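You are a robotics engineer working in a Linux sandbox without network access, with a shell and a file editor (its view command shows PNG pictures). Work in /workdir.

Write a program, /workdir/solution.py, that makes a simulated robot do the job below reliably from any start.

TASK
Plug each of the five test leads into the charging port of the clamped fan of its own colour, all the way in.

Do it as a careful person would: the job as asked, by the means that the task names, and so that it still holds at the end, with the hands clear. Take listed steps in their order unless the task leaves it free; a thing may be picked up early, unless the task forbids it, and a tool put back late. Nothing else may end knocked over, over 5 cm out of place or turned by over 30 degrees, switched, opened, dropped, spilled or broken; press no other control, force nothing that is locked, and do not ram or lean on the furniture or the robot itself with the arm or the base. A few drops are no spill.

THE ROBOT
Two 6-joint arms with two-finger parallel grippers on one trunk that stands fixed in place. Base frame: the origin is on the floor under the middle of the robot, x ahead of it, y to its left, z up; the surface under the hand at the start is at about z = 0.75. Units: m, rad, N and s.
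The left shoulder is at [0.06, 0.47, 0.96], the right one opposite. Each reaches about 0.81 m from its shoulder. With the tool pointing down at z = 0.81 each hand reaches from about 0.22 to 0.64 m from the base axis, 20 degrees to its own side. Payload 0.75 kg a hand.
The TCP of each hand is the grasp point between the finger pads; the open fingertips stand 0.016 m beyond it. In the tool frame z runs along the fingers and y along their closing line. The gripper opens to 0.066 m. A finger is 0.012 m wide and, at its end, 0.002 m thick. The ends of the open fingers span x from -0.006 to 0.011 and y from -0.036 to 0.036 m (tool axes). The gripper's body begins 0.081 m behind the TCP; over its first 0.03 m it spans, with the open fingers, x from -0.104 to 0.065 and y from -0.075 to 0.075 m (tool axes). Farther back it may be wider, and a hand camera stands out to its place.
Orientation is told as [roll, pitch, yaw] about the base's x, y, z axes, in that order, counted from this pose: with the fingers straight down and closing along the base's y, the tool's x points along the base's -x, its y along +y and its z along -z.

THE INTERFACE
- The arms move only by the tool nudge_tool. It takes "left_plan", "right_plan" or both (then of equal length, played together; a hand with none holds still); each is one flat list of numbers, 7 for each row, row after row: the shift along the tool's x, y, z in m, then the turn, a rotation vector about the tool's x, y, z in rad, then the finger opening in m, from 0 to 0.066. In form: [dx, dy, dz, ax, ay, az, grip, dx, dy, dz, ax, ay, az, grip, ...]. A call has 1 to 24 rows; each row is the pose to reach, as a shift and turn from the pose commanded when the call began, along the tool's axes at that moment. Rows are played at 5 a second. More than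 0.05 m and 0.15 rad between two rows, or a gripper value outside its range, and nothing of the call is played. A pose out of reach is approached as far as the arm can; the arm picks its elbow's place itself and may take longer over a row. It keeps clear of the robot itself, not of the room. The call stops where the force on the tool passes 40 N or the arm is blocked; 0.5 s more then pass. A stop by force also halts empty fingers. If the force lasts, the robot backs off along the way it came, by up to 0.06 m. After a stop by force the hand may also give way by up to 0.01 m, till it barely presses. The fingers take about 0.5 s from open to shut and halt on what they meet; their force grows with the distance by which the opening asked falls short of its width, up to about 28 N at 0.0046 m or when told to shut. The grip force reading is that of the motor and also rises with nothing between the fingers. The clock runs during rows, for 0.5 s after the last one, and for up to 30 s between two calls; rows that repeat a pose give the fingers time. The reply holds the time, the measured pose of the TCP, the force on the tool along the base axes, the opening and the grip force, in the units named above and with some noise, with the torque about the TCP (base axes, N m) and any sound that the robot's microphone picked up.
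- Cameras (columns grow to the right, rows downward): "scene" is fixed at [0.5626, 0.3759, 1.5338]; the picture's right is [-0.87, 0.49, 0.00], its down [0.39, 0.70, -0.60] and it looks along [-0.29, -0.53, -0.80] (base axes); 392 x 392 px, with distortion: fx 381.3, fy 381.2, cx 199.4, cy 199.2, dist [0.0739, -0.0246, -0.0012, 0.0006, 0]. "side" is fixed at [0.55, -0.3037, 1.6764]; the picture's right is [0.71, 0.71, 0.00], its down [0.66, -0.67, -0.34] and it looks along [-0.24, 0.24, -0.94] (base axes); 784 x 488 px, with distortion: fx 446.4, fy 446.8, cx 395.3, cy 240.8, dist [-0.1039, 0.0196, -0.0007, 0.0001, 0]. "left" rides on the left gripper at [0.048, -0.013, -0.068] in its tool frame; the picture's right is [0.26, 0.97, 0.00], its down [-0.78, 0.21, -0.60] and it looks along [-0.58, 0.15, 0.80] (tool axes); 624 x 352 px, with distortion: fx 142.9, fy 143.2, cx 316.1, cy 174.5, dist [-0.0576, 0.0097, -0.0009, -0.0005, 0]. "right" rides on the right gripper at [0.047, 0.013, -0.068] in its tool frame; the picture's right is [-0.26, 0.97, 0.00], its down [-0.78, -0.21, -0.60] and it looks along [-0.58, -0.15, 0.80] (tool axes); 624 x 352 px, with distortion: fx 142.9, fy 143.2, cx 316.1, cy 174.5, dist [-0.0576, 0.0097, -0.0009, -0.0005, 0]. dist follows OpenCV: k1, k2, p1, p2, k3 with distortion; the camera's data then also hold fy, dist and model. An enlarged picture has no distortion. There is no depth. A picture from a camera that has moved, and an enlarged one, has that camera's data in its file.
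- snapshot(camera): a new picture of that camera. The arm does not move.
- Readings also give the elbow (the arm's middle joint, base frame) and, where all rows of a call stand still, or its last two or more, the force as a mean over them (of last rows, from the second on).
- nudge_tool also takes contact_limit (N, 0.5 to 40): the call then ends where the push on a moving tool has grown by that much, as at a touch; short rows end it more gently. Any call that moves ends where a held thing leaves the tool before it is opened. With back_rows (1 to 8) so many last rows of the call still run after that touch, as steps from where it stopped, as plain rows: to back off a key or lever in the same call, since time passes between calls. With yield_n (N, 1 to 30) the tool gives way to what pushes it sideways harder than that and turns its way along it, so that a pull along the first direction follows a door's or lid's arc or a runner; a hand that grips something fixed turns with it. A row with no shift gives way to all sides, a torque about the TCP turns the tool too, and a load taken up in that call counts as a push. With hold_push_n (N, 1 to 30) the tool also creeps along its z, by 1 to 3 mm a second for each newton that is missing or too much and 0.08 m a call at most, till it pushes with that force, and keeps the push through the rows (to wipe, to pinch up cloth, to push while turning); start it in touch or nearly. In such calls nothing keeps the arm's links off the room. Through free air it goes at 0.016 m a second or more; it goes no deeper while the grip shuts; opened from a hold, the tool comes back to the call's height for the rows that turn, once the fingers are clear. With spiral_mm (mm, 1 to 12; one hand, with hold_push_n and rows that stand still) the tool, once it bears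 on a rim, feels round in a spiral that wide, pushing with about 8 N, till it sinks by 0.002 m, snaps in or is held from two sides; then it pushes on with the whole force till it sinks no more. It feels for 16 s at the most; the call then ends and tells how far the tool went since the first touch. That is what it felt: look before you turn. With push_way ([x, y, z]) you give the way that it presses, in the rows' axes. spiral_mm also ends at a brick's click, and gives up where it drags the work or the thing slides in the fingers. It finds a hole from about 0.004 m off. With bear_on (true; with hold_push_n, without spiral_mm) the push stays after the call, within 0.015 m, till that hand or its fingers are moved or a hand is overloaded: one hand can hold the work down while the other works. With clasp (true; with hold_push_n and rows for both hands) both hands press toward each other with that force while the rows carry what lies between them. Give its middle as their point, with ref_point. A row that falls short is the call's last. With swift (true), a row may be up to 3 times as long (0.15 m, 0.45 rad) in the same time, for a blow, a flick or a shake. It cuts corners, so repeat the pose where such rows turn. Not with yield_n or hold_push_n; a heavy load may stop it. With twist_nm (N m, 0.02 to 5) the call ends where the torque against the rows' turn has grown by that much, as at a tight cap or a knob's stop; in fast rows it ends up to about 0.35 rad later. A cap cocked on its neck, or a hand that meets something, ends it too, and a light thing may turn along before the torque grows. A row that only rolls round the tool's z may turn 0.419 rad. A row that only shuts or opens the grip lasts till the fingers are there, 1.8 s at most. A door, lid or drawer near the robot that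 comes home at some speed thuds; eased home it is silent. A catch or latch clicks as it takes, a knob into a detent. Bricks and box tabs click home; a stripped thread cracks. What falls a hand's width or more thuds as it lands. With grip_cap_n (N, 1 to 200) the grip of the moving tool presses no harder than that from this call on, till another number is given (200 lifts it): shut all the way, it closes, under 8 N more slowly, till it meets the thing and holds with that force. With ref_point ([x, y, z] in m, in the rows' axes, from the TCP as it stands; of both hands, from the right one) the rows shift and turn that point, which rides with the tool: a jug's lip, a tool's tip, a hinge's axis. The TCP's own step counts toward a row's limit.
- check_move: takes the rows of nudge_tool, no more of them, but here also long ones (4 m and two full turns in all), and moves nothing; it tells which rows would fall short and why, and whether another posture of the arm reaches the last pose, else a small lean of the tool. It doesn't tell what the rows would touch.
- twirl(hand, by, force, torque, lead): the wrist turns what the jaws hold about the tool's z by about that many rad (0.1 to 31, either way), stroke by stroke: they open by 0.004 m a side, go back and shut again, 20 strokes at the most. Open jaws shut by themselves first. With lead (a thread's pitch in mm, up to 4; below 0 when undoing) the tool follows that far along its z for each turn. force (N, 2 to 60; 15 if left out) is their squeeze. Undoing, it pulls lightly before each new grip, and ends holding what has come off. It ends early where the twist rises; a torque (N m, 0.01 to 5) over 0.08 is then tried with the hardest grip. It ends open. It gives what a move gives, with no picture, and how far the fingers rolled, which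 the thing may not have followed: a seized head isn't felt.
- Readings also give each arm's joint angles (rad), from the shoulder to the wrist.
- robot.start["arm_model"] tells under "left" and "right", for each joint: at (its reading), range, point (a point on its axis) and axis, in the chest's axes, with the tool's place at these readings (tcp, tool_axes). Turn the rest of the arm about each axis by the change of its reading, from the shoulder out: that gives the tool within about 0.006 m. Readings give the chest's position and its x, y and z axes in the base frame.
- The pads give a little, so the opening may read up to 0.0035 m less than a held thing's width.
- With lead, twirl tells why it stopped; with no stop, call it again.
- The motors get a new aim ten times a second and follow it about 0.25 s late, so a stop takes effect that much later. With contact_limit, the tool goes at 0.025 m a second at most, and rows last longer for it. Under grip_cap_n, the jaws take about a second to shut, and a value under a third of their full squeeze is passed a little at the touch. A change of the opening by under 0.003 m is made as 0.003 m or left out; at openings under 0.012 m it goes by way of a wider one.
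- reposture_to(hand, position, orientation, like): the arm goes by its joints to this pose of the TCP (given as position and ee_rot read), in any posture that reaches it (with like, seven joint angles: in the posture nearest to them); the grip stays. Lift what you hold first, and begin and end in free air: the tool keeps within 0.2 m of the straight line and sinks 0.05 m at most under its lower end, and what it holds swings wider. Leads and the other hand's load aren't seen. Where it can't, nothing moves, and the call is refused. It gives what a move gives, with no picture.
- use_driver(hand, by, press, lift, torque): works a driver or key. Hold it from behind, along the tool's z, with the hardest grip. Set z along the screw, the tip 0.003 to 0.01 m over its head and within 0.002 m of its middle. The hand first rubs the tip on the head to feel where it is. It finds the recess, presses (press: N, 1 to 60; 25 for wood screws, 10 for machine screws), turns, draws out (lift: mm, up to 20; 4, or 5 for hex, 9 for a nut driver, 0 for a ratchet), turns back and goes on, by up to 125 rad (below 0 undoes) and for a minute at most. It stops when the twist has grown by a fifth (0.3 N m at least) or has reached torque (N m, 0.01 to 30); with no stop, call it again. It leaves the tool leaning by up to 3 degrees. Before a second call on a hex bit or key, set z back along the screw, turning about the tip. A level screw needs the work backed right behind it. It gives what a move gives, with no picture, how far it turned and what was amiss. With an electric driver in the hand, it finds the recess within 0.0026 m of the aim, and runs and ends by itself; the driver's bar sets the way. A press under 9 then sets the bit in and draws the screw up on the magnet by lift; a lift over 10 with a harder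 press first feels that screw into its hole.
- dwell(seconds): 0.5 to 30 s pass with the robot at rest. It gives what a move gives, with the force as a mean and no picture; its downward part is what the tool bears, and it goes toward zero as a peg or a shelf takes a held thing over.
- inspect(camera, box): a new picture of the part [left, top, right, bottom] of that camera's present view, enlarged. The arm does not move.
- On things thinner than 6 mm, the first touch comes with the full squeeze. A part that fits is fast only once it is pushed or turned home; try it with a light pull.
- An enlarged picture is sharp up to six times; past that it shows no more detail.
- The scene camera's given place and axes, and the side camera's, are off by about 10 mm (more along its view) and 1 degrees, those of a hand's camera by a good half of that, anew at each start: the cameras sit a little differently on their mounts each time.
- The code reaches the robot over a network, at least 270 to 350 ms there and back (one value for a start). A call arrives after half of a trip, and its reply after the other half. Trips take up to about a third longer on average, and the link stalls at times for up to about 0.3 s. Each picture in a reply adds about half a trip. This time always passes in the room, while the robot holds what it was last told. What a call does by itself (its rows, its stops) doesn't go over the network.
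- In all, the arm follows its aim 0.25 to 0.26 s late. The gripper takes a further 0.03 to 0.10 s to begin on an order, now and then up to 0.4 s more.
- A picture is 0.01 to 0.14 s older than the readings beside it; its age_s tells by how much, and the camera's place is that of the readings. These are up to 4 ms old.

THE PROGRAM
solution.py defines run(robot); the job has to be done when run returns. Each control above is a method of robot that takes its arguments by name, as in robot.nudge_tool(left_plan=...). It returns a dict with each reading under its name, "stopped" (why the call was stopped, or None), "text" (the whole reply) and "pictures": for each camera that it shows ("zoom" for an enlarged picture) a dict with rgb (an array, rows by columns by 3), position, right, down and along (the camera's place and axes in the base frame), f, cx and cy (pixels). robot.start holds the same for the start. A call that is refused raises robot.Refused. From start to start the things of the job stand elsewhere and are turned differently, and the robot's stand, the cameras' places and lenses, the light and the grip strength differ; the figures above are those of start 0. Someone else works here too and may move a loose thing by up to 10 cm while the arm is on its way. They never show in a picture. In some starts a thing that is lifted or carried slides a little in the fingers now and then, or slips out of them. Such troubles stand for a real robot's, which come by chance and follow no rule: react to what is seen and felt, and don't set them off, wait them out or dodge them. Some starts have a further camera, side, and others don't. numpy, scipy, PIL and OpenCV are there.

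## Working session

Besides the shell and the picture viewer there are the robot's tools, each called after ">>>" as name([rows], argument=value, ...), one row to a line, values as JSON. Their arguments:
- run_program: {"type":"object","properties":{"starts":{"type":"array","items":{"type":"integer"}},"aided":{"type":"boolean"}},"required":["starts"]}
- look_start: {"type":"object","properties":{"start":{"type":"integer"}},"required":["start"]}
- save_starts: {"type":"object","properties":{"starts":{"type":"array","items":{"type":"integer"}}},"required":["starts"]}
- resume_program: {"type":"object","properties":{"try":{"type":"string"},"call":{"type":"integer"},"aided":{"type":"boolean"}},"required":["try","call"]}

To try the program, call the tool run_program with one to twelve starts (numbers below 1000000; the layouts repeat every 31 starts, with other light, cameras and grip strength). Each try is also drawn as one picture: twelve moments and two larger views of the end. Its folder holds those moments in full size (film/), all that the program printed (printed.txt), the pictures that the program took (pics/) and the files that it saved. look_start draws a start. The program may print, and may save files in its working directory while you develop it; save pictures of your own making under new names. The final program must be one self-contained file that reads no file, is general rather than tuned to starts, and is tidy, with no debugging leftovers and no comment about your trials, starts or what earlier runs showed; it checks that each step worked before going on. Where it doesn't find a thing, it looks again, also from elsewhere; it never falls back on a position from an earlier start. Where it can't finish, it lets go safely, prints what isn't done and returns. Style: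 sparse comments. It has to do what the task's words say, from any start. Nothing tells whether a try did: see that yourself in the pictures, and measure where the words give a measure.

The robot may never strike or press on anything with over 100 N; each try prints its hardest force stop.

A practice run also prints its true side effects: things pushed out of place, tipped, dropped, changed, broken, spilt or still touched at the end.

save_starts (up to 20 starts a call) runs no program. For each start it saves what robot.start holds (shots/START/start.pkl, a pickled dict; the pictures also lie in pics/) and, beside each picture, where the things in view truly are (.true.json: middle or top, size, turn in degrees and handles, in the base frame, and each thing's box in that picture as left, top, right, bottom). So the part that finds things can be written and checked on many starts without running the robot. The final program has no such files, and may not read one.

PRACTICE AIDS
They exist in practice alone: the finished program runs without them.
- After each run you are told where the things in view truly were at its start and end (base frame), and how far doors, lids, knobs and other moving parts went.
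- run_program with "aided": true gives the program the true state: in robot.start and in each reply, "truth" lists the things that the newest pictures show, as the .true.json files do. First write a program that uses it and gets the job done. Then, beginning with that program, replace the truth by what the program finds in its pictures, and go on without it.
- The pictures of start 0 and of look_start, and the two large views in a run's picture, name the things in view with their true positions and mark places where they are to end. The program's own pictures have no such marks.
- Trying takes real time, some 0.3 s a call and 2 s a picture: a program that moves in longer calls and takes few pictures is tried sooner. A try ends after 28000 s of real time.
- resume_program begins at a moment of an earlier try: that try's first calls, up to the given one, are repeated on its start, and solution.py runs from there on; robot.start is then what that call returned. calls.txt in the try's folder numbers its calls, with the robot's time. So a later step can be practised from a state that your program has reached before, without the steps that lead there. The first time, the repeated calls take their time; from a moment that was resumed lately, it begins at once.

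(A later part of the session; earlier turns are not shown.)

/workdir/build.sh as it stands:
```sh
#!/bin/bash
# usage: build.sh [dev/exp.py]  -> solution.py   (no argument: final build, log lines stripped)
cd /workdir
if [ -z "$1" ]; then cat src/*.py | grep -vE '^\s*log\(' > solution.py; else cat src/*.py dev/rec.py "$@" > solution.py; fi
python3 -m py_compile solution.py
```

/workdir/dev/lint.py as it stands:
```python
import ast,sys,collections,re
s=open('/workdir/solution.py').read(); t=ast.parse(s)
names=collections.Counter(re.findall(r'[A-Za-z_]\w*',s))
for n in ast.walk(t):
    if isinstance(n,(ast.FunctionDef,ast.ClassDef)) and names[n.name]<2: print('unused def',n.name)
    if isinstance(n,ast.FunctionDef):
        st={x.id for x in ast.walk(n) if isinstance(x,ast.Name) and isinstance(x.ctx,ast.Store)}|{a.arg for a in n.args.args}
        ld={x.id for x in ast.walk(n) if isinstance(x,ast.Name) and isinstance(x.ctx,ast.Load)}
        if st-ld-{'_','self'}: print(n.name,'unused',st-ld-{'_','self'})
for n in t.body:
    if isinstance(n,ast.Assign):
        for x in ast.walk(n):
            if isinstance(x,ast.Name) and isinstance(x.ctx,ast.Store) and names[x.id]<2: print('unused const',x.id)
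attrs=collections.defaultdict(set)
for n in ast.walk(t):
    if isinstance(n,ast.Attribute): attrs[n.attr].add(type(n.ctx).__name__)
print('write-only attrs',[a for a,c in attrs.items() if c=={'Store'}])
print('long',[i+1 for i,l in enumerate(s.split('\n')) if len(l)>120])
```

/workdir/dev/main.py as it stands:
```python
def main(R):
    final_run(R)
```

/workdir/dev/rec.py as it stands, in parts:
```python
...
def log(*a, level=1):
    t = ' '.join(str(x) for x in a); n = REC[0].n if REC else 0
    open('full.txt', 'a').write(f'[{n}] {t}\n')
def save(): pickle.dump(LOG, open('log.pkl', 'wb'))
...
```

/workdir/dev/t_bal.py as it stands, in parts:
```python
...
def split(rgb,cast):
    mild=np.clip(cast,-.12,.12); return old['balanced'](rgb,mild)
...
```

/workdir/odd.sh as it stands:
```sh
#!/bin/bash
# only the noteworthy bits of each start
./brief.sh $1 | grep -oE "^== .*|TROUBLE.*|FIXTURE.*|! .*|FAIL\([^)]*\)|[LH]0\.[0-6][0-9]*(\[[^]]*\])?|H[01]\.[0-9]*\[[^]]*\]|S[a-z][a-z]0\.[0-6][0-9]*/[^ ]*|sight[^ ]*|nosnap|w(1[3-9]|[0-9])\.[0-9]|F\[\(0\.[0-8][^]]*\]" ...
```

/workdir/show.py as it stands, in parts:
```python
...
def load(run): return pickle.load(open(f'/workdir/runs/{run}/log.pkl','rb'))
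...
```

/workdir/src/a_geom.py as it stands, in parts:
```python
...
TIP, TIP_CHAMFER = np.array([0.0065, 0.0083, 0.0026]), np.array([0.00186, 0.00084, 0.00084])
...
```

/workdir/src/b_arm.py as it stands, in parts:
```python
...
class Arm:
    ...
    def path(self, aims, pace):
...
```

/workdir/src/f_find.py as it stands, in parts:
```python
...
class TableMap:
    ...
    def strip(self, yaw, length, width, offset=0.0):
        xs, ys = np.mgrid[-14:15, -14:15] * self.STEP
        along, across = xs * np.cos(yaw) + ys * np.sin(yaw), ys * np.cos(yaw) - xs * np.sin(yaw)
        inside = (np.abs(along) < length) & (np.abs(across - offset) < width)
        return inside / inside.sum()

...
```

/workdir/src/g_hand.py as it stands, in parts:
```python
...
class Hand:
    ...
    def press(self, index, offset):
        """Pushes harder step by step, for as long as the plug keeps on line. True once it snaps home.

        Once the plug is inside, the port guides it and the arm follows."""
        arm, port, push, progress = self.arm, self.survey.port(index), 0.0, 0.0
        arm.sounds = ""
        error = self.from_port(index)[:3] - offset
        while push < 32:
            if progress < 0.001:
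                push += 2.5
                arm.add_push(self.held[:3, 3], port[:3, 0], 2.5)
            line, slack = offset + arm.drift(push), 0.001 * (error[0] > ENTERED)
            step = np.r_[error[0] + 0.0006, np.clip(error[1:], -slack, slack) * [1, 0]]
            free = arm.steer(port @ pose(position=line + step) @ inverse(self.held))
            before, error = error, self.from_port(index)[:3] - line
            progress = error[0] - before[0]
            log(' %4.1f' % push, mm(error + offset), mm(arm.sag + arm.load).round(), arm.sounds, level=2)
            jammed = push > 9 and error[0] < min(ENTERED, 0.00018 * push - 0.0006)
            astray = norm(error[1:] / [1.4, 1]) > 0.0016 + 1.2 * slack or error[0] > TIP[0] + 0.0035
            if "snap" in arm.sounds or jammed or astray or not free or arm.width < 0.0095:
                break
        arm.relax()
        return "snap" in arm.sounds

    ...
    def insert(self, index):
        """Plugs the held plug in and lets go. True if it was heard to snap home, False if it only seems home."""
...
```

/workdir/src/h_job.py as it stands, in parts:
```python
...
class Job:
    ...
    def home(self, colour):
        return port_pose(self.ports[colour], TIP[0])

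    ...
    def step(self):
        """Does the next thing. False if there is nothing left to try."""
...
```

```bash
cd /workdir && python3 - <<'E'
import pickle
L=pickle.load(open(f'runs/050_start5021/log.pkl','rb'))
for t in L[-3]['r'].get('truth') or []: print(t)
print([t for t in L[0]['r']['truth']][:3])
E
```

```text
{'name': 'black test lead', 'centre': [0.321, 0.088, 0.79], 'corners': [[0.403, 0.13, 0.758], [0.376, 0.129, 0.757], [0.278, 0.053, 0.819], [0.323, 0.03, 0.818]], 'top_z': 0.82}
{'name': 'black plug', 'centre': [0.34, 0.03, 0.817], 'size': [0.012, 0.008, 0.038], 'yaw': -89.0, 'tilt': 87, 'foot_top_z': [0.812, 0.822]}
{'name': 'pink test lead', 'centre': [0.33, 0.103, 0.779], 'corners': [[0.403, 0.05, 0.758], [0.295, 0.145, 0.787], [0.284, 0.129, 0.803], [0.403, 0.05, 0.758]], 'top_z': 0.817}
{'name': 'pink plug', 'centre': [0.341, 0.11, 0.817], 'size': [0.012, 0.008, 0.038], 'yaw': -90.0, 'tilt': 90, 'foot_top_z': [0.812, 0.821]}
{'name': 'white test lead', 'centre': [0.32, -0.076, 0.787], 'corners': [[0.403, -0.03, 0.758], [0.388, -0.031, 0.758], [0.272, -0.106, 0.803], [0.323, -0.13, 0.817]], 'top_z': 0.817}
{'name': 'white plug', 'centre': [0.341, -0.13, 0.817], 'size': [0.012, 0.008, 0.038], 'yaw': -90.0, 'tilt': 90, 'foot_top_z': [0.812, 0.821]}
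{'name': 'blue test lead', 'centre': [0.321, -0.155, 0.791], 'corners': [[0.403, -0.11, 0.758], [0.388, -0.11, 0.758], [0.273, -0.186, 0.815], [0.322, -0.21, 0.817]], 'top_z': 0.817}
{'name': 'blue plug', 'centre': [0.34, -0.21, 0.817], 'size': [0.012, 0.008, 0.038], 'yaw': -90.0, 'tilt': 89, 'foot_top_z': [0.812, 0.821]}
{'name': 'yellow test lead', 'centre': [0.339, -0.11, 0.776], 'corners': [[0.403, -0.19, 0.758], [0.306, -0.043, 0.796], [0.303, -0.044, 0.807], [0.388, -0.189, 0.758]], 'top_z': 0.817}
{'name': 'yellow plug', 'centre': [0.341, -0.05, 0.817], 'size': [0.012, 0.008, 0.038], 'yaw': -90.0, 'tilt': 90, 'foot_top_z': [0.812, 0.821]}
[{'name': 'black test lead', 'centre': [0.297, 0.143, 0.753], 'corners': [[0.403, 0.13, 0.758], [0.234, 0.16, 0.752], [0.231, 0.133, 0.752], [0.403, 0.13, 0.758]], 'top_z': 0.758}, {'name': 'black plug', 'centre': [0.273, 0.122, 0.754], 'size': [0.012, 0.008, 0.038], 'yaw': -95.0, 'tilt': 90, 'foot_top_z': [0.75, 0.758]}, {'name': 'pink test lead', 'centre': [0.312, 0.04, 0.753], 'corners': [[0.403, 0.05, 0.758], [0.403, 0.05, 0.758], [0.26, 0.04, 0.752], [0.264, 0.014, 0.752]], 'top_z': 0.758}]
```

```bash
cd /workdir && python3 - <<'E'
import pickle,glob,collections
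for run,col in (('050_start5021','black'),('050_start5021','blue'),('050_start70012','blue')):
    L=pickle.load(open(f'runs/{run}/log.pkl','rb'))
    last=None
    print(run,col)
    for n,e in enumerate(L):
        for t in e['r'].get('truth') or []:
            if t['name']==col+' plug':
                key={k:v for k,v in t.items() if k not in('size','name')}
                if key!=last and t['centre'][2]>0.81 and t['centre'][0]>0.335: print('  ',n,e['tag'],key)
                last=key
C=collections.Counter()
for d in sorted(glob.glob('runs/04[79]_start*')+glob.glob('runs/050_start*')):
    L=pickle.load(open(d+'/log.pkl','rb'))
    T={}
    for e in L:
        for t in e['r'].get('truth') or []: T[t['name']]=t
    for n,t in T.items():
        if n.endswith('plug'):
            C[(round(t['centre'][0]*1000)%50,t['tilt'],t['yaw'])]+=1
            if t['tilt']<89: print(d,n,t)
print(sorted(C.items()))
E
```

```text
050_start5021 black
   191 steer {'centre': [0.336, 0.03, 0.817], 'yaw': -89.0, 'tilt': 88, 'foot_top_z': [0.812, 0.822]}
   192 steer {'centre': [0.337, 0.03, 0.818], 'yaw': -89.0, 'tilt': 87, 'foot_top_z': [0.812, 0.823]}
   193 steer {'centre': [0.337, 0.03, 0.818], 'yaw': -90.0, 'tilt': 87, 'foot_top_z': [0.812, 0.823]}
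   194 steer {'centre': [0.338, 0.03, 0.819], 'yaw': -90.0, 'tilt': 83, 'foot_top_z': [0.812, 0.825]}
   196 steer {'centre': [0.341, 0.03, 0.819], 'yaw': -89.0, 'tilt': 83, 'foot_top_z': [0.812, 0.825]}
   197 relax {'centre': [0.341, 0.03, 0.818], 'yaw': -89.0, 'tilt': 83, 'foot_top_z': [0.812, 0.825]}
   198 relax {'centre': [0.341, 0.03, 0.819], 'yaw': -89.0, 'tilt': 83, 'foot_top_z': [0.812, 0.825]}
   199 set_grip {'centre': [0.34, 0.03, 0.818], 'yaw': -89.0, 'tilt': 87, 'foot_top_z': [0.812, 0.823]}
   218 carry {'centre': [0.34, 0.03, 0.817], 'yaw': -89.0, 'tilt': 87, 'foot_top_z': [0.812, 0.823]}
   231 steer {'centre': [0.34, 0.03, 0.817], 'yaw': -89.0, 'tilt': 87, 'foot_top_z': [0.812, 0.822]}
050_start5021 blue
   91 steer {'centre': [0.336, -0.21, 0.817], 'yaw': -90.0, 'tilt': 90, 'foot_top_z': [0.812, 0.821]}
   92 steer {'centre': [0.336, -0.21, 0.817], 'yaw': -90.0, 'tilt': 89, 'foot_top_z': [0.812, 0.821]}
   93 steer {'centre': [0.337, -0.21, 0.817], 'yaw': -90.0, 'tilt': 89, 'foot_top_z': [0.812, 0.822]}
   94 steer {'centre': [0.338, -0.21, 0.817], 'yaw': -90.0, 'tilt': 89, 'foot_top_z': [0.812, 0.822]}
   95 steer {'centre': [0.34, -0.21, 0.817], 'yaw': -90.0, 'tilt': 89, 'foot_top_z': [0.812, 0.822]}
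   96 relax {'centre': [0.34, -0.21, 0.817], 'yaw': -90.0, 'tilt': 89, 'foot_top_z': [0.812, 0.821]}
050_start70012 blue
   105 steer {'centre': [0.336, -0.21, 0.817], 'yaw': -90.0, 'tilt': 89, 'foot_top_z': [0.812, 0.821]}
   106 steer {'centre': [0.337, -0.21, 0.817], 'yaw': -90.0, 'tilt': 89, 'foot_top_z': [0.812, 0.821]}
   108 steer {'centre': [0.34, -0.21, 0.817], 'yaw': -90.0, 'tilt': 90, 'foot_top_z': [0.812, 0.821]}
   269 carry {'centre': [0.34, -0.21, 0.817], 'yaw': -91.0, 'tilt': 90, 'foot_top_z': [0.812, 0.821]}
runs/047_start160 black plug {'name': 'black plug', 'centre': [0.441, 0.13, 0.817], 'size': [0.012, 0.008, 0.038], 'yaw': -90.0, 'tilt': 88, 'foot_top_z': [0.812, 0.822]}
runs/047_start36 black plug {'name': 'black plug', 'centre': [0.441, 0.13, 0.817], 'size': [0.012, 0.008, 0.038], 'yaw': -90.0, 'tilt': 88, 'foot_top_z': [0.812, 0.822]}
runs/049_start24 black plug {'name': 'black plug', 'centre': [0.391, 0.13, 0.817], 'size': [0.012, 0.008, 0.038], 'yaw': -90.0, 'tilt': 88, 'foot_top_z': [0.812, 0.822]}
runs/049_start317 black plug {'name': 'black plug', 'centre': [0.341, 0.03, 0.817], 'size': [0.012, 0.008, 0.038], 'yaw': -90.0, 'tilt': 88, 'foot_top_z': [0.812, 0.822]}
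runs/049_start318 yellow plug {'name': 'yellow plug', 'centre': [0.391, 0.0, 0.817], 'size': [0.012, 0.008, 0.038], 'yaw': -90.0, 'tilt': 88, 'foot_top_z': [0.812, 0.822]}
runs/049_start321 pink plug {'name': 'pink plug', 'centre': [0.391, 0.16, 0.817], 'size': [0.012, 0.008, 0.038], 'yaw': -90.0, 'tilt': 88, 'foot_top_z': [0.812, 0.822]}
runs/050_start325 black plug {'name': 'black plug', 'centre': [0.441, 0.03, 0.817], 'size': [0.012, 0.008, 0.038], 'yaw': -90.0, 'tilt': 88, 'foot_top_z': [0.812, 0.822]}
runs/050_start325 yellow plug {'name': 'yellow plug', 'centre': [0.441, -0.05, 0.817], 'size': [0.012, 0.008, 0.038], 'yaw': -90.0, 'tilt': 88, 'foot_top_z': [0.812, 0.822]}
runs/050_start327 black plug {'name': 'black plug', 'centre': [0.391, 0.08, 0.817], 'size': [0.012, 0.008, 0.038], 'yaw': -90.0, 'tilt': 88, 'foot_top_z': [0.812, 0.822]}
runs/050_start328 pink plug {'name': 'pink plug', 'centre': [0.341, 0.16, 0.817], 'size': [0.012, 0.008, 0.038], 'yaw': -90.0, 'tilt': 88, 'foot_top_z': [0.812, 0.822]}
runs/050_start328 blue plug {'name': 'blue plug', 'centre': [0.341, -0.16, 0.817], 'size': [0.012, 0.008, 0.038], 'yaw': -90.0, 'tilt': 88, 'foot_top_z': [0.812, 0.822]}
runs/050_start5021 black plug {'name': 'black plug', 'centre': [0.34, 0.03, 0.817], 'size': [0.012, 0.008, 0.038], 'yaw': -89.0, 'tilt': 87, 'foot_top_z': [0.812, 0.822]}
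runs/050_start70012 yellow plug {'name': 'yellow plug', 'centre': [0.341, -0.05, 0.817], 'size': [0.012, 0.008, 0.038], 'yaw': -90.0, 'tilt': 88, 'foot_top_z': [0.812, 0.822]}
[((40, 87, -89.0), 1), ((40, 89, -90.0), 1), ((40, 90, -91.0), 1), ((41, 88, -90.0), 12), ((41, 89, -91.0), 1), ((41, 89, -90.0), 31), ((41, 90, -90.0), 111), ((41, 90, -89.0), 1), ((41, 91, -90.0), 1)]
```

```bash
cd /workdir && python3 - <<'E'
import glob,re
import numpy as np
v=[]
for d in sorted(glob.glob('runs/04[79]_start*')+glob.glob('runs/050_start*')):
    for l in open(d+'/full.txt'):
        m=re.match(r'\[\d+\]\s+(\d+\.\d) \[\s*(-?[\d.]+)\s+(-?[\d.]+)\s+(-?[\d.]+)\s*\].*heard: snap',l)
        if m: v.append([float(x) for x in m.groups()])
v=np.array(v); print(len(v))
print('push',np.unique(v[:,0],return_counts=True))
print('depth pct',np.percentile(v[:,1],[0,2,5,10,25,50,75,90,100]))
for p in np.unique(v[:,0]): print(p,np.percentile(v[v[:,0]==p,1],[0,25,50,75,100]))
E
python3 - <<'E'
import sys; sys.path.insert(0,'/workdir')
from dev.ed import *
sub('g_hand.py','''        """Pushes harder step by step, for as long as the plug keeps on line. True once it snaps home.

        Once the plug is inside, the port guides it and the arm follows."""''','''        """Pushes harder step by step, for as long as the plug keeps on line. True if it snaps home.

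        Once the plug is inside, the port guides it and the arm follows. An early snap gets one more step."""''')
sub('g_hand.py','''        while push < 32:
            if progress < 0.001:''','''        while push < 32:
            snapped = "snap" in arm.sounds
            if progress < 0.001:''')
sub('g_hand.py','''            if "snap" in arm.sounds or jammed or astray or not free or arm.width < 0.0095:''','''            home = snapped or "snap" in arm.sounds and error[0] > TIP[0] + 0.001
            if home or jammed or astray or not free or arm.width < 0.0095:''')
E
./build.sh dev/main.py
```

```text
160
push (array([12.5, 15. , 17.5, 20. , 22.5, 25. ]), array([ 1, 35, 72, 39, 11,  2]))
depth pct [5.3   6.218 6.6   7.    7.3   7.7   8.2   8.5   9.2  ]
12.5 [7.4 7.4 7.4 7.4 7.4]
15.0 [5.3  6.95 7.3  7.6  8.3 ]
17.5 [5.9   7.275 7.7   7.9   8.5  ]
20.0 [7.3 7.9 8.3 8.5 9. ]
22.5 [7.2  7.95 8.4  8.75 9.2 ]
25.0 [7.9  8.05 8.2  8.35 8.5 ]
```

>>> run_program(starts=[5021,70012,328,325,129,98], aided=true)

```text
start 5021: the program ran to its end; ended at 450 s after 296 calls; force stops 0; side effects: none; picture: runs/051_start5021/film.png
truly, at the start (base frame, m): black test lead middle [0.297, 0.143, 0.753]; black plug middle [0.273, 0.122, 0.754], turned -95.0 degrees; pink test lead middle [0.312, 0.04, 0.753]; pink plug middle [0.334, 0.012, 0.754], turned -91.0 degrees; white test lead middle [0.312, -0.046, 0.753]; white plug middle [0.336, -0.083, 0.754], turned -98.0 degrees; blue test lead middle [0.301, -0.128, 0.753]; blue plug middle [0.297, -0.163, 0.754], turned -85.0 degrees; yellow test lead middle [0.3, -0.219, 0.753]; yellow plug middle [0.287, -0.267, 0.754], turned -90.0 degrees
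truly, at the end (base frame, m): black test lead middle [0.321, 0.088, 0.79]; black plug middle [0.341, 0.03, 0.817], turned -90.0 degrees; pink test lead middle [0.33, 0.103, 0.779]; pink plug middle [0.341, 0.11, 0.817], turned -90.0 degrees; white test lead middle [0.32, -0.076, 0.787]; white plug middle [0.341, -0.13, 0.817], turned -90.0 degrees; blue test lead middle [0.321, -0.155, 0.791]; blue plug middle [0.341, -0.21, 0.817], turned -90.0 degrees; yellow test lead middle [0.339, -0.11, 0.776]; yellow plug middle [0.341, -0.05, 0.817], turned -90.0 degrees
All five leads are plugged in.

start 70012: the program ran to its end; ended at 497 s after 311 calls; force stops 0; side effects: none; picture: runs/051_start70012/film.png
truly, at the start (base frame, m): black test lead middle [0.301, 0.111, 0.753]; black plug middle [0.294, 0.07, 0.754], turned -91.0 degrees; pink test lead middle [0.299, 0.046, 0.753]; pink plug middle [0.286, 0.019, 0.754], turned -86.0 degrees; white test lead middle [0.307, -0.052, 0.753]; white plug middle [0.32, -0.091, 0.754], turned -92.0 degrees; blue test lead middle [0.305, -0.109, 0.753]; blue plug middle [0.311, -0.131, 0.754], turned -90.0 degrees; yellow test lead middle [0.3, -0.22, 0.753]; yellow plug middle [0.286, -0.268, 0.754], turned -88.0 degrees
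truly, at the end (base frame, m): black test lead middle [0.321, 0.084, 0.789]; black plug middle [0.341, 0.03, 0.817], turned -90.0 degrees; pink test lead middle [0.33, 0.099, 0.784]; pink plug middle [0.341, 0.11, 0.817], turned -90.0 degrees; white test lead middle [0.321, -0.077, 0.789]; white plug middle [0.341, -0.13, 0.817], turned -90.0 degrees; blue test lead middle [0.321, -0.158, 0.79]; blue plug middle [0.341, -0.21, 0.817], turned -90.0 degrees; yellow test lead middle [0.34, -0.11, 0.777]; yellow plug middle [0.341, -0.05, 0.817], turned -90.0 degrees
All five leads are plugged in.

start 328: the program ran to its end; ended at 494 s after 324 calls; force stops 0; side effects: none; picture: runs/051_start328/film.png
truly, at the start (base frame, m): black test lead middle [0.299, 0.186, 0.753]; black plug middle [0.286, 0.17, 0.754], turned -83.0 degrees; pink test lead middle [0.315, 0.109, 0.753]; pink plug middle [0.337, 0.092, 0.754], turned -88.0 degrees; white test lead middle [0.302, 0.007, 0.753]; white plug middle [0.301, -0.025, 0.754], turned -85.0 degrees; blue test lead middle [0.297, -0.056, 0.753]; blue plug middle [0.276, -0.081, 0.754], turned -91.0 degrees; yellow test lead middle [0.31, -0.141, 0.753]; yellow plug middle [0.329, -0.168, 0.754], turned -97.0 degrees
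truly, at the end (base frame, m): black test lead middle [0.321, 0.135, 0.79]; black plug middle [0.341, 0.08, 0.817], turned -90.0 degrees; pink test lead middle [0.331, 0.154, 0.779]; pink plug middle [0.341, 0.16, 0.817], turned -90.0 degrees; white test lead middle [0.32, -0.027, 0.787]; white plug middle [0.341, -0.08, 0.817], turned -90.0 degrees; blue test lead middle [0.321, -0.103, 0.79]; blue plug middle [0.341, -0.16, 0.817], turned -90.0 degrees; yellow test lead middle [0.341, -0.059, 0.772]; yellow plug middle [0.341, 0.0, 0.817], turned -90.0 degrees
All five leads are plugged in.

start 325: the program ran to its end; ended at 505 s after 322 calls; force stops 0; side effects: none; picture: runs/051_start325/film.png
truly, at the start (base frame, m): black test lead middle [0.398, 0.125, 0.753]; black plug middle [0.385, 0.093, 0.754], turned -92.0 degrees; pink test lead middle [0.402, 0.064, 0.753]; pink plug middle [0.393, 0.045, 0.754], turned -96.0 degrees; white test lead middle [0.405, -0.026, 0.753]; white plug middle [0.411, -0.05, 0.754], turned -92.0 degrees; blue test lead middle [0.401, -0.095, 0.753]; blue plug middle [0.388, -0.114, 0.754], turned -95.0 degrees; yellow test lead middle [0.397, -0.194, 0.753]; yellow plug middle [0.381, -0.226, 0.754], turned -92.0 degrees
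truly, at the end (base frame, m): black test lead middle [0.421, 0.085, 0.79]; black plug middle [0.441, 0.03, 0.817], turned -90.0 degrees; pink test lead middle [0.43, 0.1, 0.784]; pink plug middle [0.441, 0.11, 0.817], turned -90.0 degrees; white test lead middle [0.421, -0.078, 0.789]; white plug middle [0.441, -0.13, 0.817], turned -90.0 degrees; blue test lead middle [0.421, -0.155, 0.791]; blue plug middle [0.441, -0.21, 0.817], turned -90.0 degrees; yellow test lead middle [0.44, -0.11, 0.777]; yellow plug middle [0.441, -0.05, 0.817], turned -90.0 degrees
All five leads are plugged in.

start 129: the program ran to its end; ended at 521 s after 322 calls; force stops 0; side effects: none; picture: runs/051_start129/film.png
truly, at the start (base frame, m): black test lead middle [0.398, 0.222, 0.753]; black plug middle [0.384, 0.189, 0.754], turned -91.0 degrees; pink test lead middle [0.4, 0.162, 0.753]; pink plug middle [0.386, 0.141, 0.754], turned -95.0 degrees; white test lead middle [0.398, 0.066, 0.753]; white plug middle [0.385, 0.033, 0.754], turned -94.0 degrees; blue test lead middle [0.401, -0.006, 0.753]; blue plug middle [0.394, -0.029, 0.754], turned -90.0 degrees; yellow test lead middle [0.412, -0.113, 0.753]; yellow plug middle [0.434, -0.142, 0.754], turned -83.0 degrees
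truly, at the end (base frame, m): black test lead middle [0.421, 0.185, 0.79]; black plug middle [0.441, 0.13, 0.817], turned -90.0 degrees; pink test lead middle [0.429, 0.199, 0.784]; pink plug middle [0.441, 0.21, 0.817], turned -90.0 degrees; white test lead middle [0.42, 0.025, 0.786]; white plug middle [0.441, -0.03, 0.816], turned -90.0 degrees; blue test lead middle [0.421, -0.056, 0.79]; blue plug middle [0.441, -0.11, 0.817], turned -90.0 degrees; yellow test lead middle [0.44, -0.009, 0.773]; yellow plug middle [0.441, 0.05, 0.817], turned -90.0 degrees
All five leads are plugged in.

start 98: the program ran to its end; ended at 560 s after 345 calls; force stops 0; side effects: none; picture: runs/051_start98/film.png
truly, at the start (base frame, m): black test lead middle [0.398, 0.222, 0.753]; black plug middle [0.384, 0.189, 0.754], turned -91.0 degrees; pink test lead middle [0.4, 0.162, 0.753]; pink plug middle [0.386, 0.141, 0.754], turned -95.0 degrees; white test lead middle [0.398, 0.066, 0.753]; white plug middle [0.385, 0.033, 0.754], turned -94.0 degrees; blue test lead middle [0.401, -0.006, 0.753]; blue plug middle [0.394, -0.029, 0.754], turned -90.0 degrees; yellow test lead middle [0.412, -0.113, 0.753]; yellow plug middle [0.434, -0.142, 0.754], turned -83.0 degrees
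truly, at the end (base frame, m): black test lead middle [0.421, 0.185, 0.79]; black plug middle [0.441, 0.13, 0.817], turned -90.0 degrees; pink test lead middle [0.43, 0.2, 0.784]; pink plug middle [0.441, 0.21, 0.817], turned -90.0 degrees; white test lead middle [0.42, 0.025, 0.787]; white plug middle [0.441, -0.03, 0.817], turned -90.0 degrees; blue test lead middle [0.421, -0.056, 0.79]; blue plug middle [0.441, -0.11, 0.817], turned -90.0 degrees; yellow test lead middle [0.442, -0.008, 0.773]; yellow plug middle [0.441, 0.05, 0.817], turned -90.0 degrees
All five leads are plugged in.
```

```bash
cd /workdir; ./odd.sh 051; cat > dev/t_home.py <<'E'
import pickle,glob,collections,sys,re
C=collections.Counter()
for d in sorted(sum((glob.glob(f'runs/{r}_start*') for r in sys.argv[1:]),[])):
    L=pickle.load(open(d+'/log.pkl','rb'))
    col=None; prev=None
    for l in open(d+'/full.txt'):
        if 'TAKE' in l: col=l.split()[2]
        m=re.match(r'\[(\d+)\]\s+(\d+\.\d) (\[[^]]*\]).*heard: snap',l)
        if m:
            n=int(m[1]); t=[t for t in L[n]['r'].get('truth') or [] if t['name']==col+' plug']
            s=f"{m[2]} {m[3]} {t and (t[0]['centre'][0],t[0]['tilt'],t[0]['yaw'])}"
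            if prev and prev[0]==n-1: print(d[5:],col,prev[1],'->',s)
            prev=(n,s)
    T={}
    for e in L:
        for t in e['r'].get('truth') or []: T[t['name']]=t
    for n,t in T.items():
        if n.endswith('plug'): C[(round(t['centre'][0]*1000)%50,t['tilt'],t['yaw'])]+=1
print(sorted(C.items()))
E
python3 dev/t_home.py 051
```

```text
051_start129 sightFalse[-0.5-1.8] 
051_start325 
051_start328 sightFalse[-0.8-1.4] H0.69 
051_start5021 
051_start70012 
051_start98 FAIL(1.1,-0.2,0.2) 
051_start129 pink 17.5 [ 6.7  0.4 -0.2] (0.44, 90, -90.0) -> 17.5 [7.1 0.6 0.2] (0.441, 90, -90.0)
051_start129 yellow 17.5 [ 7.4 -0.6 -0.6] (0.441, 89, -90.0) -> 17.5 [ 7.4 -0.5 -0.4] (0.441, 88, -90.0)
051_start325 white 17.5 [7.4 0.  0.2] (0.441, 88, -90.0) -> 17.5 [7.7 0.1 0. ] (0.441, 88, -90.0)
051_start5021 blue 17.5 [ 7.  -0.4  0.4] (0.341, 90, -90.0) -> 17.5 [ 7.1 -0.4  0.3] (0.341, 90, -90.0)
051_start5021 white 15.0 [ 7.3 -0.5  0.3] (0.341, 90, -90.0) -> 15.0 [ 7.5 -0.4  0.3] (0.341, 89, -90.0)
051_start70012 white 17.5 [ 7.  -0.3  0. ] (0.341, 90, -90.0) -> 17.5 [ 7.2 -0.4  0. ] (0.341, 89, -90.0)
051_start70012 pink 15.0 [7.1 0.5 0.2] (0.341, 90, -90.0) -> 15.0 [7.1 0.4 0.2] (0.341, 90, -90.0)
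051_start98 white 15.0 [ 6.7 -0.1 -0.4] (0.441, 90, -91.0) -> 15.0 [ 6.7 -0.1 -0.5] (0.441, 90, -91.0)
051_start98 yellow 15.0 [ 5.6 -0.2 -0.3] (0.441, 90, -90.0) -> 15.0 [ 5.6 -0.2 -0.4] (0.441, 89, -90.0)
[((41, 88, -90.0), 2), ((41, 89, -90.0), 7), ((41, 90, -90.0), 21)]
```

```bash
cd /workdir && ./build.sh && python3 dev/lint.py; diff old/solution_048.py solution.py; cp solution.py old/solution_052.py; rm -rf old/src_052; cp -r src old/src_052; ls runs | sed 's/.*start//' | sort -n | uniq | tr '\n' ' '
```

```text
unused def run
write-only attrs []
long []
1201c1201
<         """Pushes harder step by step, for as long as the plug keeps on line. True once it snaps home.
---
>         """Pushes harder step by step, for as long as the plug keeps on line. True if it snaps home.
1203c1203
<         Once the plug is inside, the port guides it and the arm follows."""
---
>         Once the plug is inside, the port guides it and the arm follows. An early snap gets one more step."""
1207a1208
>             snapped = "snap" in arm.sounds
1218c1219,1220
<             if "snap" in arm.sounds or jammed or astray or not free or arm.width < 0.0095:
---
>             home = snapped or "snap" in arm.sounds and error[0] > TIP[0] + 0.001
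>             if home or jammed or astray or not free or arm.width < 0.0095:
0 1 2 3 4 5 6 7 8 9 10 11 12 13 14 15 16 17 18 19 20 21 22 23 24 25 26 27 28 29 30 33 35 36 37 38 39 40 41 43 44 45 47 48 62 63 64 66 67 68 69 70 71 75 93 94 95 96 97 98 99 100 101 102 103 104 106 129 137 160 168 310 311 312 313 314 316 317 318 319 320 321 322 324 325 326 327 328 329 5021 70012 123456 777777 999983 
```

>>> run_program(starts=[403,404,406,408,415,416,420,424,428,429,431,433], aided=false)

```text
start 403: the program ran to its end; ended at 496 s after 322 calls; force stops 0; side effects: none; picture: runs/052_start403/film.png
truly, at the start (base frame, m): black test lead middle [0.352, 0.086, 0.753]; black plug middle [0.348, 0.068, 0.754], turned -86.0 degrees; pink test lead middle [0.351, -0.006, 0.753]; pink plug middle [0.348, -0.033, 0.754], turned -86.0 degrees; white test lead middle [0.351, -0.095, 0.753]; white plug middle [0.348, -0.134, 0.754], turned -94.0 degrees; blue test lead middle [0.355, -0.18, 0.753]; blue plug middle [0.361, -0.218, 0.754], turned -90.0 degrees; yellow test lead middle [0.359, -0.237, 0.753]; yellow plug middle [0.376, -0.25, 0.754], turned -93.0 degrees
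truly, at the end (base frame, m): black test lead middle [0.371, 0.034, 0.79]; black plug middle [0.391, -0.02, 0.817], turned -90.0 degrees; pink test lead middle [0.379, 0.05, 0.784]; pink plug middle [0.391, 0.06, 0.817], turned -90.0 degrees; white test lead middle [0.37, -0.127, 0.786]; white plug middle [0.391, -0.18, 0.817], turned -90.0 degrees; blue test lead middle [0.37, -0.207, 0.789]; blue plug middle [0.391, -0.26, 0.817], turned -90.0 degrees; yellow test lead middle [0.391, -0.16, 0.773]; yellow plug middle [0.391, -0.1, 0.817], turned -90.0 degrees
All five leads are plugged in.

start 404: the program ran to its end; ended at 495 s after 319 calls; force stops 0; side effects: none; picture: runs/052_start404/film.png
truly, at the start (base frame, m): black test lead middle [0.306, 0.114, 0.753]; black plug middle [0.315, 0.078, 0.754], turned -89.0 degrees; pink test lead middle [0.314, 0.054, 0.753]; pink plug middle [0.34, 0.047, 0.754], turned -84.0 degrees; white test lead middle [0.305, -0.041, 0.753]; white plug middle [0.313, -0.068, 0.754], turned -84.0 degrees; blue test lead middle [0.297, -0.122, 0.753]; blue plug middle [0.279, -0.158, 0.754], turned -89.0 degrees; yellow test lead middle [0.313, -0.184, 0.753]; yellow plug middle [0.336, -0.195, 0.754], turned -90.0 degrees
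truly, at the end (base frame, m): black test lead middle [0.32, 0.084, 0.788]; black plug middle [0.341, 0.03, 0.817], turned -90.0 degrees; pink test lead middle [0.33, 0.103, 0.779]; pink plug middle [0.341, 0.11, 0.817], turned -90.0 degrees; white test lead middle [0.32, -0.077, 0.787]; white plug middle [0.341, -0.13, 0.817], turned -90.0 degrees; blue test lead middle [0.32, -0.153, 0.789]; blue plug middle [0.341, -0.21, 0.817], turned -90.0 degrees; yellow test lead middle [0.34, -0.109, 0.771]; yellow plug middle [0.341, -0.05, 0.817], turned -90.0 degrees
All five leads are plugged in.

start 406: the program ran to its end; ended at 521 s after 320 calls; force stops 0; side effects: none; picture: runs/052_start406/film.png
truly, at the start (base frame, m): black test lead middle [0.413, 0.131, 0.753]; black plug middle [0.436, 0.109, 0.754], turned -90.0 degrees; pink test lead middle [0.41, 0.054, 0.753]; pink plug middle [0.427, 0.033, 0.754], turned -91.0 degrees; white test lead middle [0.397, -0.018, 0.753]; white plug middle [0.37, -0.034, 0.754], turned -88.0 degrees; blue test lead middle [0.4, -0.119, 0.753]; blue plug middle [0.391, -0.157, 0.754], turned -96.0 degrees; yellow test lead middle [0.402, -0.197, 0.753]; yellow plug middle [0.403, -0.225, 0.754], turned -87.0 degrees
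truly, at the end (base frame, m): black test lead middle [0.419, 0.085, 0.786]; black plug middle [0.441, 0.03, 0.817], turned -90.0 degrees; pink test lead middle [0.43, 0.103, 0.78]; pink plug middle [0.441, 0.11, 0.817], turned -90.0 degrees; white test lead middle [0.421, -0.072, 0.789]; white plug middle [0.441, -0.13, 0.817], turned -90.0 degrees; blue test lead middle [0.421, -0.156, 0.79]; blue plug middle [0.441, -0.21, 0.817], turned -90.0 degrees; yellow test lead middle [0.439, -0.11, 0.775]; yellow plug middle [0.441, -0.05, 0.817], turned -90.0 degrees
All five leads are plugged in.

start 408: the program ran to its end; ended at 520 s after 324 calls; force stops 0; side effects: none; picture: runs/052_start408/film.png
truly, at the start (base frame, m): black test lead middle [0.398, 0.222, 0.753]; black plug middle [0.384, 0.189, 0.754], turned -91.0 degrees; pink test lead middle [0.4, 0.162, 0.753]; pink plug middle [0.386, 0.141, 0.754], turned -95.0 degrees; white test lead middle [0.398, 0.066, 0.753]; white plug middle [0.385, 0.033, 0.754], turned -94.0 degrees; blue test lead middle [0.401, -0.006, 0.753]; blue plug middle [0.394, -0.029, 0.754], turned -90.0 degrees; yellow test lead middle [0.412, -0.113, 0.753]; yellow plug middle [0.434, -0.142, 0.754], turned -83.0 degrees
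truly, at the end (base frame, m): black test lead middle [0.421, 0.185, 0.79]; black plug middle [0.441, 0.13, 0.817], turned -90.0 degrees; pink test lead middle [0.43, 0.2, 0.784]; pink plug middle [0.441, 0.21, 0.817], turned -90.0 degrees; white test lead middle [0.42, 0.025, 0.787]; white plug middle [0.441, -0.03, 0.817], turned -90.0 degrees; blue test lead middle [0.421, -0.056, 0.79]; blue plug middle [0.441, -0.11, 0.817], turned -90.0 degrees; yellow test lead middle [0.442, -0.008, 0.772]; yellow plug middle [0.441, 0.05, 0.816], turned -90.0 degrees
All five leads are plugged in.

start 415: the program ran to its end; ended at 475 s after 320 calls; force stops 0; side effects: none; picture: runs/052_start415/film.png
truly, at the start (base frame, m): black test lead middle [0.456, 0.13, 0.753]; black plug middle [0.465, 0.106, 0.754], turned -89.0 degrees; pink test lead middle [0.452, 0.051, 0.753]; pink plug middle [0.45, 0.031, 0.754], turned -84.0 degrees; white test lead middle [0.448, -0.047, 0.753]; white plug middle [0.43, -0.085, 0.754], turned -88.0 degrees; blue test lead middle [0.461, -0.121, 0.753]; blue plug middle [0.482, -0.145, 0.754], turned -85.0 degrees; yellow test lead middle [0.447, -0.203, 0.753]; yellow plug middle [0.429, -0.235, 0.754], turned -82.0 degrees
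truly, at the end (base frame, m): black test lead middle [0.47, 0.083, 0.789]; black plug middle [0.491, 0.03, 0.817], turned -90.0 degrees; pink test lead middle [0.48, 0.101, 0.784]; pink plug middle [0.491, 0.11, 0.817], turned -90.0 degrees; white test lead middle [0.472, -0.073, 0.792]; white plug middle [0.491, -0.13, 0.817], turned -90.0 degrees; blue test lead middle [0.47, -0.155, 0.788]; blue plug middle [0.491, -0.21, 0.817], turned -90.0 degrees; yellow test lead middle [0.49, -0.11, 0.776]; yellow plug middle [0.491, -0.05, 0.817], turned -90.0 degrees
All five leads are plugged in.

start 416: the program ran to its end; ended at 540 s after 341 calls; force stops 0; side effects: none; picture: runs/052_start416/film.png
truly, at the start (base frame, m): black test lead middle [0.408, 0.235, 0.753]; black plug middle [0.421, 0.211, 0.754], turned -94.0 degrees; pink test lead middle [0.4, 0.156, 0.753]; pink plug middle [0.389, 0.132, 0.754], turned -94.0 degrees; white test lead middle [0.4, 0.061, 0.753]; white plug middle [0.393, 0.029, 0.754], turned -90.0 degrees; blue test lead middle [0.415, 0.0, 0.753]; blue plug middle [0.438, -0.016, 0.754], turned -95.0 degrees; yellow test lead middle [0.4, -0.101, 0.753]; yellow plug middle [0.396, -0.133, 0.754], turned -88.0 degrees
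truly, at the end (base frame, m): black test lead middle [0.42, 0.183, 0.789]; black plug middle [0.441, 0.13, 0.817], turned -90.0 degrees; pink test lead middle [0.43, 0.2, 0.784]; pink plug middle [0.441, 0.21, 0.817], turned -90.0 degrees; white test lead middle [0.421, 0.024, 0.788]; white plug middle [0.441, -0.03, 0.817], turned -90.0 degrees; blue test lead middle [0.419, -0.056, 0.786]; blue plug middle [0.441, -0.11, 0.817], turned -90.0 degrees; yellow test lead middle [0.44, -0.01, 0.775]; yellow plug middle [0.441, 0.05, 0.817], turned -90.0 degrees
All five leads are plugged in.

start 420: the program ran to its end; ended at 481 s after 321 calls; force stops 0; side effects: none; picture: runs/052_start420/film.png
truly, at the start (base frame, m): black test lead middle [0.351, 0.178, 0.753]; black plug middle [0.345, 0.152, 0.754], turned -89.0 degrees; pink test lead middle [0.36, 0.111, 0.753]; pink plug middle [0.373, 0.094, 0.754], turned -91.0 degrees; white test lead middle [0.355, -0.001, 0.753]; white plug middle [0.36, -0.037, 0.754], turned -82.0 degrees; blue test lead middle [0.348, -0.055, 0.753]; blue plug middle [0.331, -0.074, 0.754], turned -96.0 degrees; yellow test lead middle [0.352, -0.165, 0.753]; yellow plug middle [0.349, -0.203, 0.754], turned -82.0 degrees
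truly, at the end (base frame, m): black test lead middle [0.371, 0.134, 0.79]; black plug middle [0.391, 0.08, 0.817], turned -90.0 degrees; pink test lead middle [0.379, 0.152, 0.781]; pink plug middle [0.391, 0.16, 0.817], turned -90.0 degrees; white test lead middle [0.37, -0.026, 0.789]; white plug middle [0.391, -0.08, 0.817], turned -90.0 degrees; blue test lead middle [0.373, -0.108, 0.791]; blue plug middle [0.391, -0.16, 0.817], turned -90.0 degrees; yellow test lead middle [0.39, -0.06, 0.776]; yellow plug middle [0.391, 0.0, 0.817], turned -90.0 degrees
All five leads are plugged in.

start 424: the program ran to its end; ended at 496 s after 325 calls; force stops 0; side effects: none; picture: runs/052_start424/film.png
truly, at the start (base frame, m): black test lead middle [0.411, 0.232, 0.753]; black plug middle [0.429, 0.211, 0.754], turned -89.0 degrees; pink test lead middle [0.401, 0.153, 0.753]; pink plug middle [0.398, 0.129, 0.754], turned -89.0 degrees; white test lead middle [0.398, 0.056, 0.753]; white plug middle [0.384, 0.018, 0.754], turned -90.0 degrees; blue test lead middle [0.412, -0.029, 0.753]; blue plug middle [0.434, -0.067, 0.754], turned -95.0 degrees; yellow test lead middle [0.402, -0.106, 0.753]; yellow plug middle [0.401, -0.148, 0.754], turned -97.0 degrees
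truly, at the end (base frame, m): black test lead middle [0.42, 0.184, 0.788]; black plug middle [0.441, 0.13, 0.817], turned -90.0 degrees; pink test lead middle [0.429, 0.201, 0.783]; pink plug middle [0.441, 0.21, 0.817], turned -90.0 degrees; white test lead middle [0.421, 0.025, 0.788]; white plug middle [0.441, -0.03, 0.817], turned -90.0 degrees; blue test lead middle [0.419, -0.056, 0.786]; blue plug middle [0.441, -0.11, 0.817], turned -90.0 degrees; yellow test lead middle [0.44, -0.009, 0.774]; yellow plug middle [0.441, 0.05, 0.817], turned -90.0 degrees
All five leads are plugged in.

start 428: the program ran to its end; ended at 501 s after 325 calls; force stops 0; side effects: none; picture: runs/052_start428/film.png
truly, at the start (base frame, m): black test lead middle [0.4, 0.09, 0.753]; black plug middle [0.388, 0.066, 0.754], turned -96.0 degrees; pink test lead middle [0.4, -0.008, 0.753]; pink plug middle [0.395, -0.038, 0.754], turned -87.0 degrees; white test lead middle [0.4, -0.082, 0.753]; white plug middle [0.392, -0.111, 0.754], turned -92.0 degrees; blue test lead middle [0.397, -0.173, 0.753]; blue plug middle [0.38, -0.206, 0.754], turned -84.0 degrees; yellow test lead middle [0.403, -0.258, 0.753]; yellow plug middle [0.405, -0.295, 0.754], turned -90.0 degrees
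truly, at the end (base frame, m): black test lead middle [0.421, 0.035, 0.79]; black plug middle [0.441, -0.02, 0.817], turned -90.0 degrees; pink test lead middle [0.43, 0.05, 0.784]; pink plug middle [0.441, 0.06, 0.817], turned -90.0 degrees; white test lead middle [0.421, -0.126, 0.788]; white plug middle [0.441, -0.18, 0.817], turned -90.0 degrees; blue test lead middle [0.421, -0.203, 0.791]; blue plug middle [0.441, -0.26, 0.817], turned -90.0 degrees; yellow test lead middle [0.44, -0.16, 0.774]; yellow plug middle [0.441, -0.1, 0.817], turned -90.0 degrees
All five leads are plugged in.

start 429: the program ran to its end; ended at 496 s after 322 calls; force stops 0; side effects: none; picture: runs/052_start429/film.png
truly, at the start (base frame, m): black test lead middle [0.416, 0.236, 0.753]; black plug middle [0.441, 0.218, 0.754], turned -87.0 degrees; pink test lead middle [0.398, 0.161, 0.753]; pink plug middle [0.377, 0.139, 0.754], turned -95.0 degrees; white test lead middle [0.411, 0.057, 0.753]; white plug middle [0.433, 0.034, 0.754], turned -82.0 degrees; blue test lead middle [0.407, -0.007, 0.753]; blue plug middle [0.419, -0.034, 0.754], turned -98.0 degrees; yellow test lead middle [0.407, -0.088, 0.753]; yellow plug middle [0.418, -0.108, 0.754], turned -88.0 degrees
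truly, at the end (base frame, m): black test lead middle [0.419, 0.186, 0.787]; black plug middle [0.441, 0.13, 0.817], turned -90.0 degrees; pink test lead middle [0.431, 0.201, 0.783]; pink plug middle [0.441, 0.21, 0.817], turned -90.0 degrees; white test lead middle [0.419, 0.024, 0.785]; white plug middle [0.441, -0.03, 0.816], turned -90.0 degrees; blue test lead middle [0.42, -0.057, 0.787]; blue plug middle [0.441, -0.11, 0.817], turned -90.0 degrees; yellow test lead middle [0.441, -0.009, 0.773]; yellow plug middle [0.441, 0.05, 0.817], turned -90.0 degrees
All five leads are plugged in.

start 431: the program ran to its end; ended at 555 s after 353 calls; force stops 0; side effects: none; picture: runs/052_start431/film.png
truly, at the start (base frame, m): black test lead middle [0.298, 0.114, 0.753]; black plug middle [0.282, 0.077, 0.754], turned -89.0 degrees; pink test lead middle [0.297, 0.043, 0.753]; pink plug middle [0.277, 0.011, 0.754], turned -89.0 degrees; white test lead middle [0.305, -0.022, 0.753]; white plug middle [0.308, -0.039, 0.754], turned -87.0 degrees; blue test lead middle [0.304, -0.113, 0.753]; blue plug middle [0.308, -0.138, 0.754], turned -89.0 degrees; yellow test lead middle [0.295, -0.192, 0.753]; yellow plug middle [0.27, -0.226, 0.754], turned -98.0 degrees
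truly, at the end (base frame, m): black test lead middle [0.321, 0.086, 0.789]; black plug middle [0.341, 0.03, 0.817], turned -90.0 degrees; pink test lead middle [0.331, 0.099, 0.783]; pink plug middle [0.341, 0.11, 0.817], turned -90.0 degrees; white test lead middle [0.321, -0.078, 0.79]; white plug middle [0.341, -0.13, 0.817], turned -90.0 degrees; blue test lead middle [0.321, -0.158, 0.79]; blue plug middle [0.341, -0.21, 0.817], turned -90.0 degrees; yellow test lead middle [0.341, -0.11, 0.777]; yellow plug middle [0.341, -0.05, 0.817], turned -90.0 degrees
All five leads are plugged in.

start 433: the program ran to its end; ended at 450 s after 297 calls; force stops 0; side effects: none; picture: runs/052_start433/film.png
truly, at the start (base frame, m): black test lead middle [0.298, 0.143, 0.753]; black plug middle [0.273, 0.122, 0.754], turned -95.0 degrees; pink test lead middle [0.312, 0.04, 0.753]; pink plug middle [0.334, 0.011, 0.754], turned -91.0 degrees; white test lead middle [0.312, -0.046, 0.753]; white plug middle [0.336, -0.083, 0.754], turned -98.0 degrees; blue test lead middle [0.301, -0.128, 0.753]; blue plug middle [0.297, -0.163, 0.754], turned -85.0 degrees; yellow test lead middle [0.3, -0.219, 0.753]; yellow plug middle [0.287, -0.267, 0.754], turned -90.0 degrees
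truly, at the end (base frame, m): black test lead middle [0.321, 0.088, 0.789]; black plug middle [0.341, 0.03, 0.817], turned -90.0 degrees; pink test lead middle [0.329, 0.103, 0.779]; pink plug middle [0.341, 0.11, 0.817], turned -90.0 degrees; white test lead middle [0.32, -0.076, 0.786]; white plug middle [0.341, -0.13, 0.817], turned -90.0 degrees; blue test lead middle [0.321, -0.156, 0.79]; blue plug middle [0.341, -0.21, 0.817], turned -90.0 degrees; yellow test lead middle [0.339, -0.11, 0.775]; yellow plug middle [0.341, -0.05, 0.817], turned -90.0 degrees
All five leads are plugged in.
```

```bash
cd /workdir && cat > dev/t_seq.py <<'E'
import sys,glob,itertools
for d in sorted(sum((glob.glob(f'runs/{r}*') for r in sys.argv[1:]),[])):
    calls=[l.split()[3] for l in open(d+'/calls.txt') if len(l.split())>3]
    print(d[5:], ''.join(f"{len(list(g))}" if k=='nudge_tool' else '.'*len(list(g)) for k,g in itertools.groupby(calls[40:])), open(d+'/printed.txt').read().strip().replace('\n','|'))
E
python3 dev/t_seq.py 052_
python3 - <<'E'
import glob
from PIL import Image, ImageDraw
fs=sorted(glob.glob('/workdir/runs/052_start431/pics/*zoom*.png'),key=lambda f:int(f.split('/')[-1].split('_')[0]))[24:]
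c=8; W=Image.new('RGB',(234*c,132*((len(fs)+c-1)//c)))
for i,f in enumerate(fs):
    im=Image.open(f).convert('RGB').resize((234,132)); ImageDraw.Draw(im).text((3,3),f.split('/')[-1][:3],fill=(255,255,0)); W.paste(im,(i%c*234,i//c*132))
W.save('/workdir/v/s431.png'); print(W.size)
E
```

```text
052_start403 2....2.2.2.2.2.2.8.9.2.2.9.1.21.2.2.8.1.20.2.9.9.3.2.9.1.21.3.2.8.1.20.3.2.8.2.21.2.2.2.2.3.1 All five leads are plugged in.
052_start404 2.2....2.2.2.2.2.2.8.9.2.2.8.1.20.2.2.8.1.21.2.8.9.3.2.8.1.20.2.2.8.2.20.3.2.8.2.19.2.2.2.2.3.1 All five leads are plugged in.
052_start406 .2..2.2.2.2.2.2.8.9.2.2.8.1.19.2.2.9.1.19.3.8.11.3.2.8.1.21.2.2.8.2.20.3.2.8.2.22.2.2.2.3.2.1 All five leads are plugged in.
052_start408 2.2..2.2.2.2.1.2.8.9.2.2.9.1.21.2.2.8.1.23.3.8.9.2.2.9.1.21.2.2.8.1.20.3.2.8.2.22.2.2.2.3.2.1 All five leads are plugged in.
052_start415 1.2.2...2.2.2.2.2.2.8.9.2.2.8.1.19.2.2.8.1.20.2.9.9.3.2.8.1.20.2.2.8.1.20.3.2.8.2.21.2.2.2.3.2.1 All five leads are plugged in.
052_start416 2.2...2.2.2.2.1.3.2.3.3.3.8.9.2.2.8.1.21.2.2.8.1.21.3.8.9.2.2.9.1.22.2.2.9.1.20.3.2.8.2.23.2.2.2.3.2.1 All five leads are plugged in.
052_start420 1.2...2.2.2.2.2.2.8.9.2.2.8.1.22.2.2.8.1.21.3.8.9.2.2.8.1.23.2.2.8.2.19.3.2.8.2.19.2.2.2.3.2.1 All five leads are plugged in.
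052_start424 2.2...2.2.2.2.2.2.10.9.2.2.9.1.20.2.2.9.1.19.3.8.9.2.2.8.1.21.2.2.9.1.20.3.2.8.2.23.2.2.2.3.2.1 All five leads are plugged in.
052_start428 1.2...2.2.2.2.2.2.9.9.2.2.8.1.20.2.2.9.1.20.2.8.9.3.2.8.1.22.3.2.9.1.21.3.2.9.2.21.2.2.2.2.3.1 All five leads are plugged in.
052_start429 2.2..2.2.2.2.2.2.8.10.2.2.8.1.19.2.2.9.1.20.3.8.9.2.2.8.1.22.2.2.8.1.20.3.2.8.2.23.2.2.2.3.2.1 All five leads are plugged in.
052_start431 1.2.1...2.2.2.2.2.2.2....2.2.2.2.2.2.8.9.2.2.8.1.21.2.2.8.1.19.3.8.9.2.3.3.2.2.8.1.20.2.2.9.1.20.3.2.8.2.19.2.2.2.2.3.1 All five leads are plugged in.
052_start433 1.2....2.2.2.2.2.2.2.8.1.20.2.2.8.1.20.2.8.9.3.2.9.1.20.2.2.8.2.20.3.2.8.2.20.2.2.2.2.3.1 All five leads are plugged in.
(1872, 792)
```

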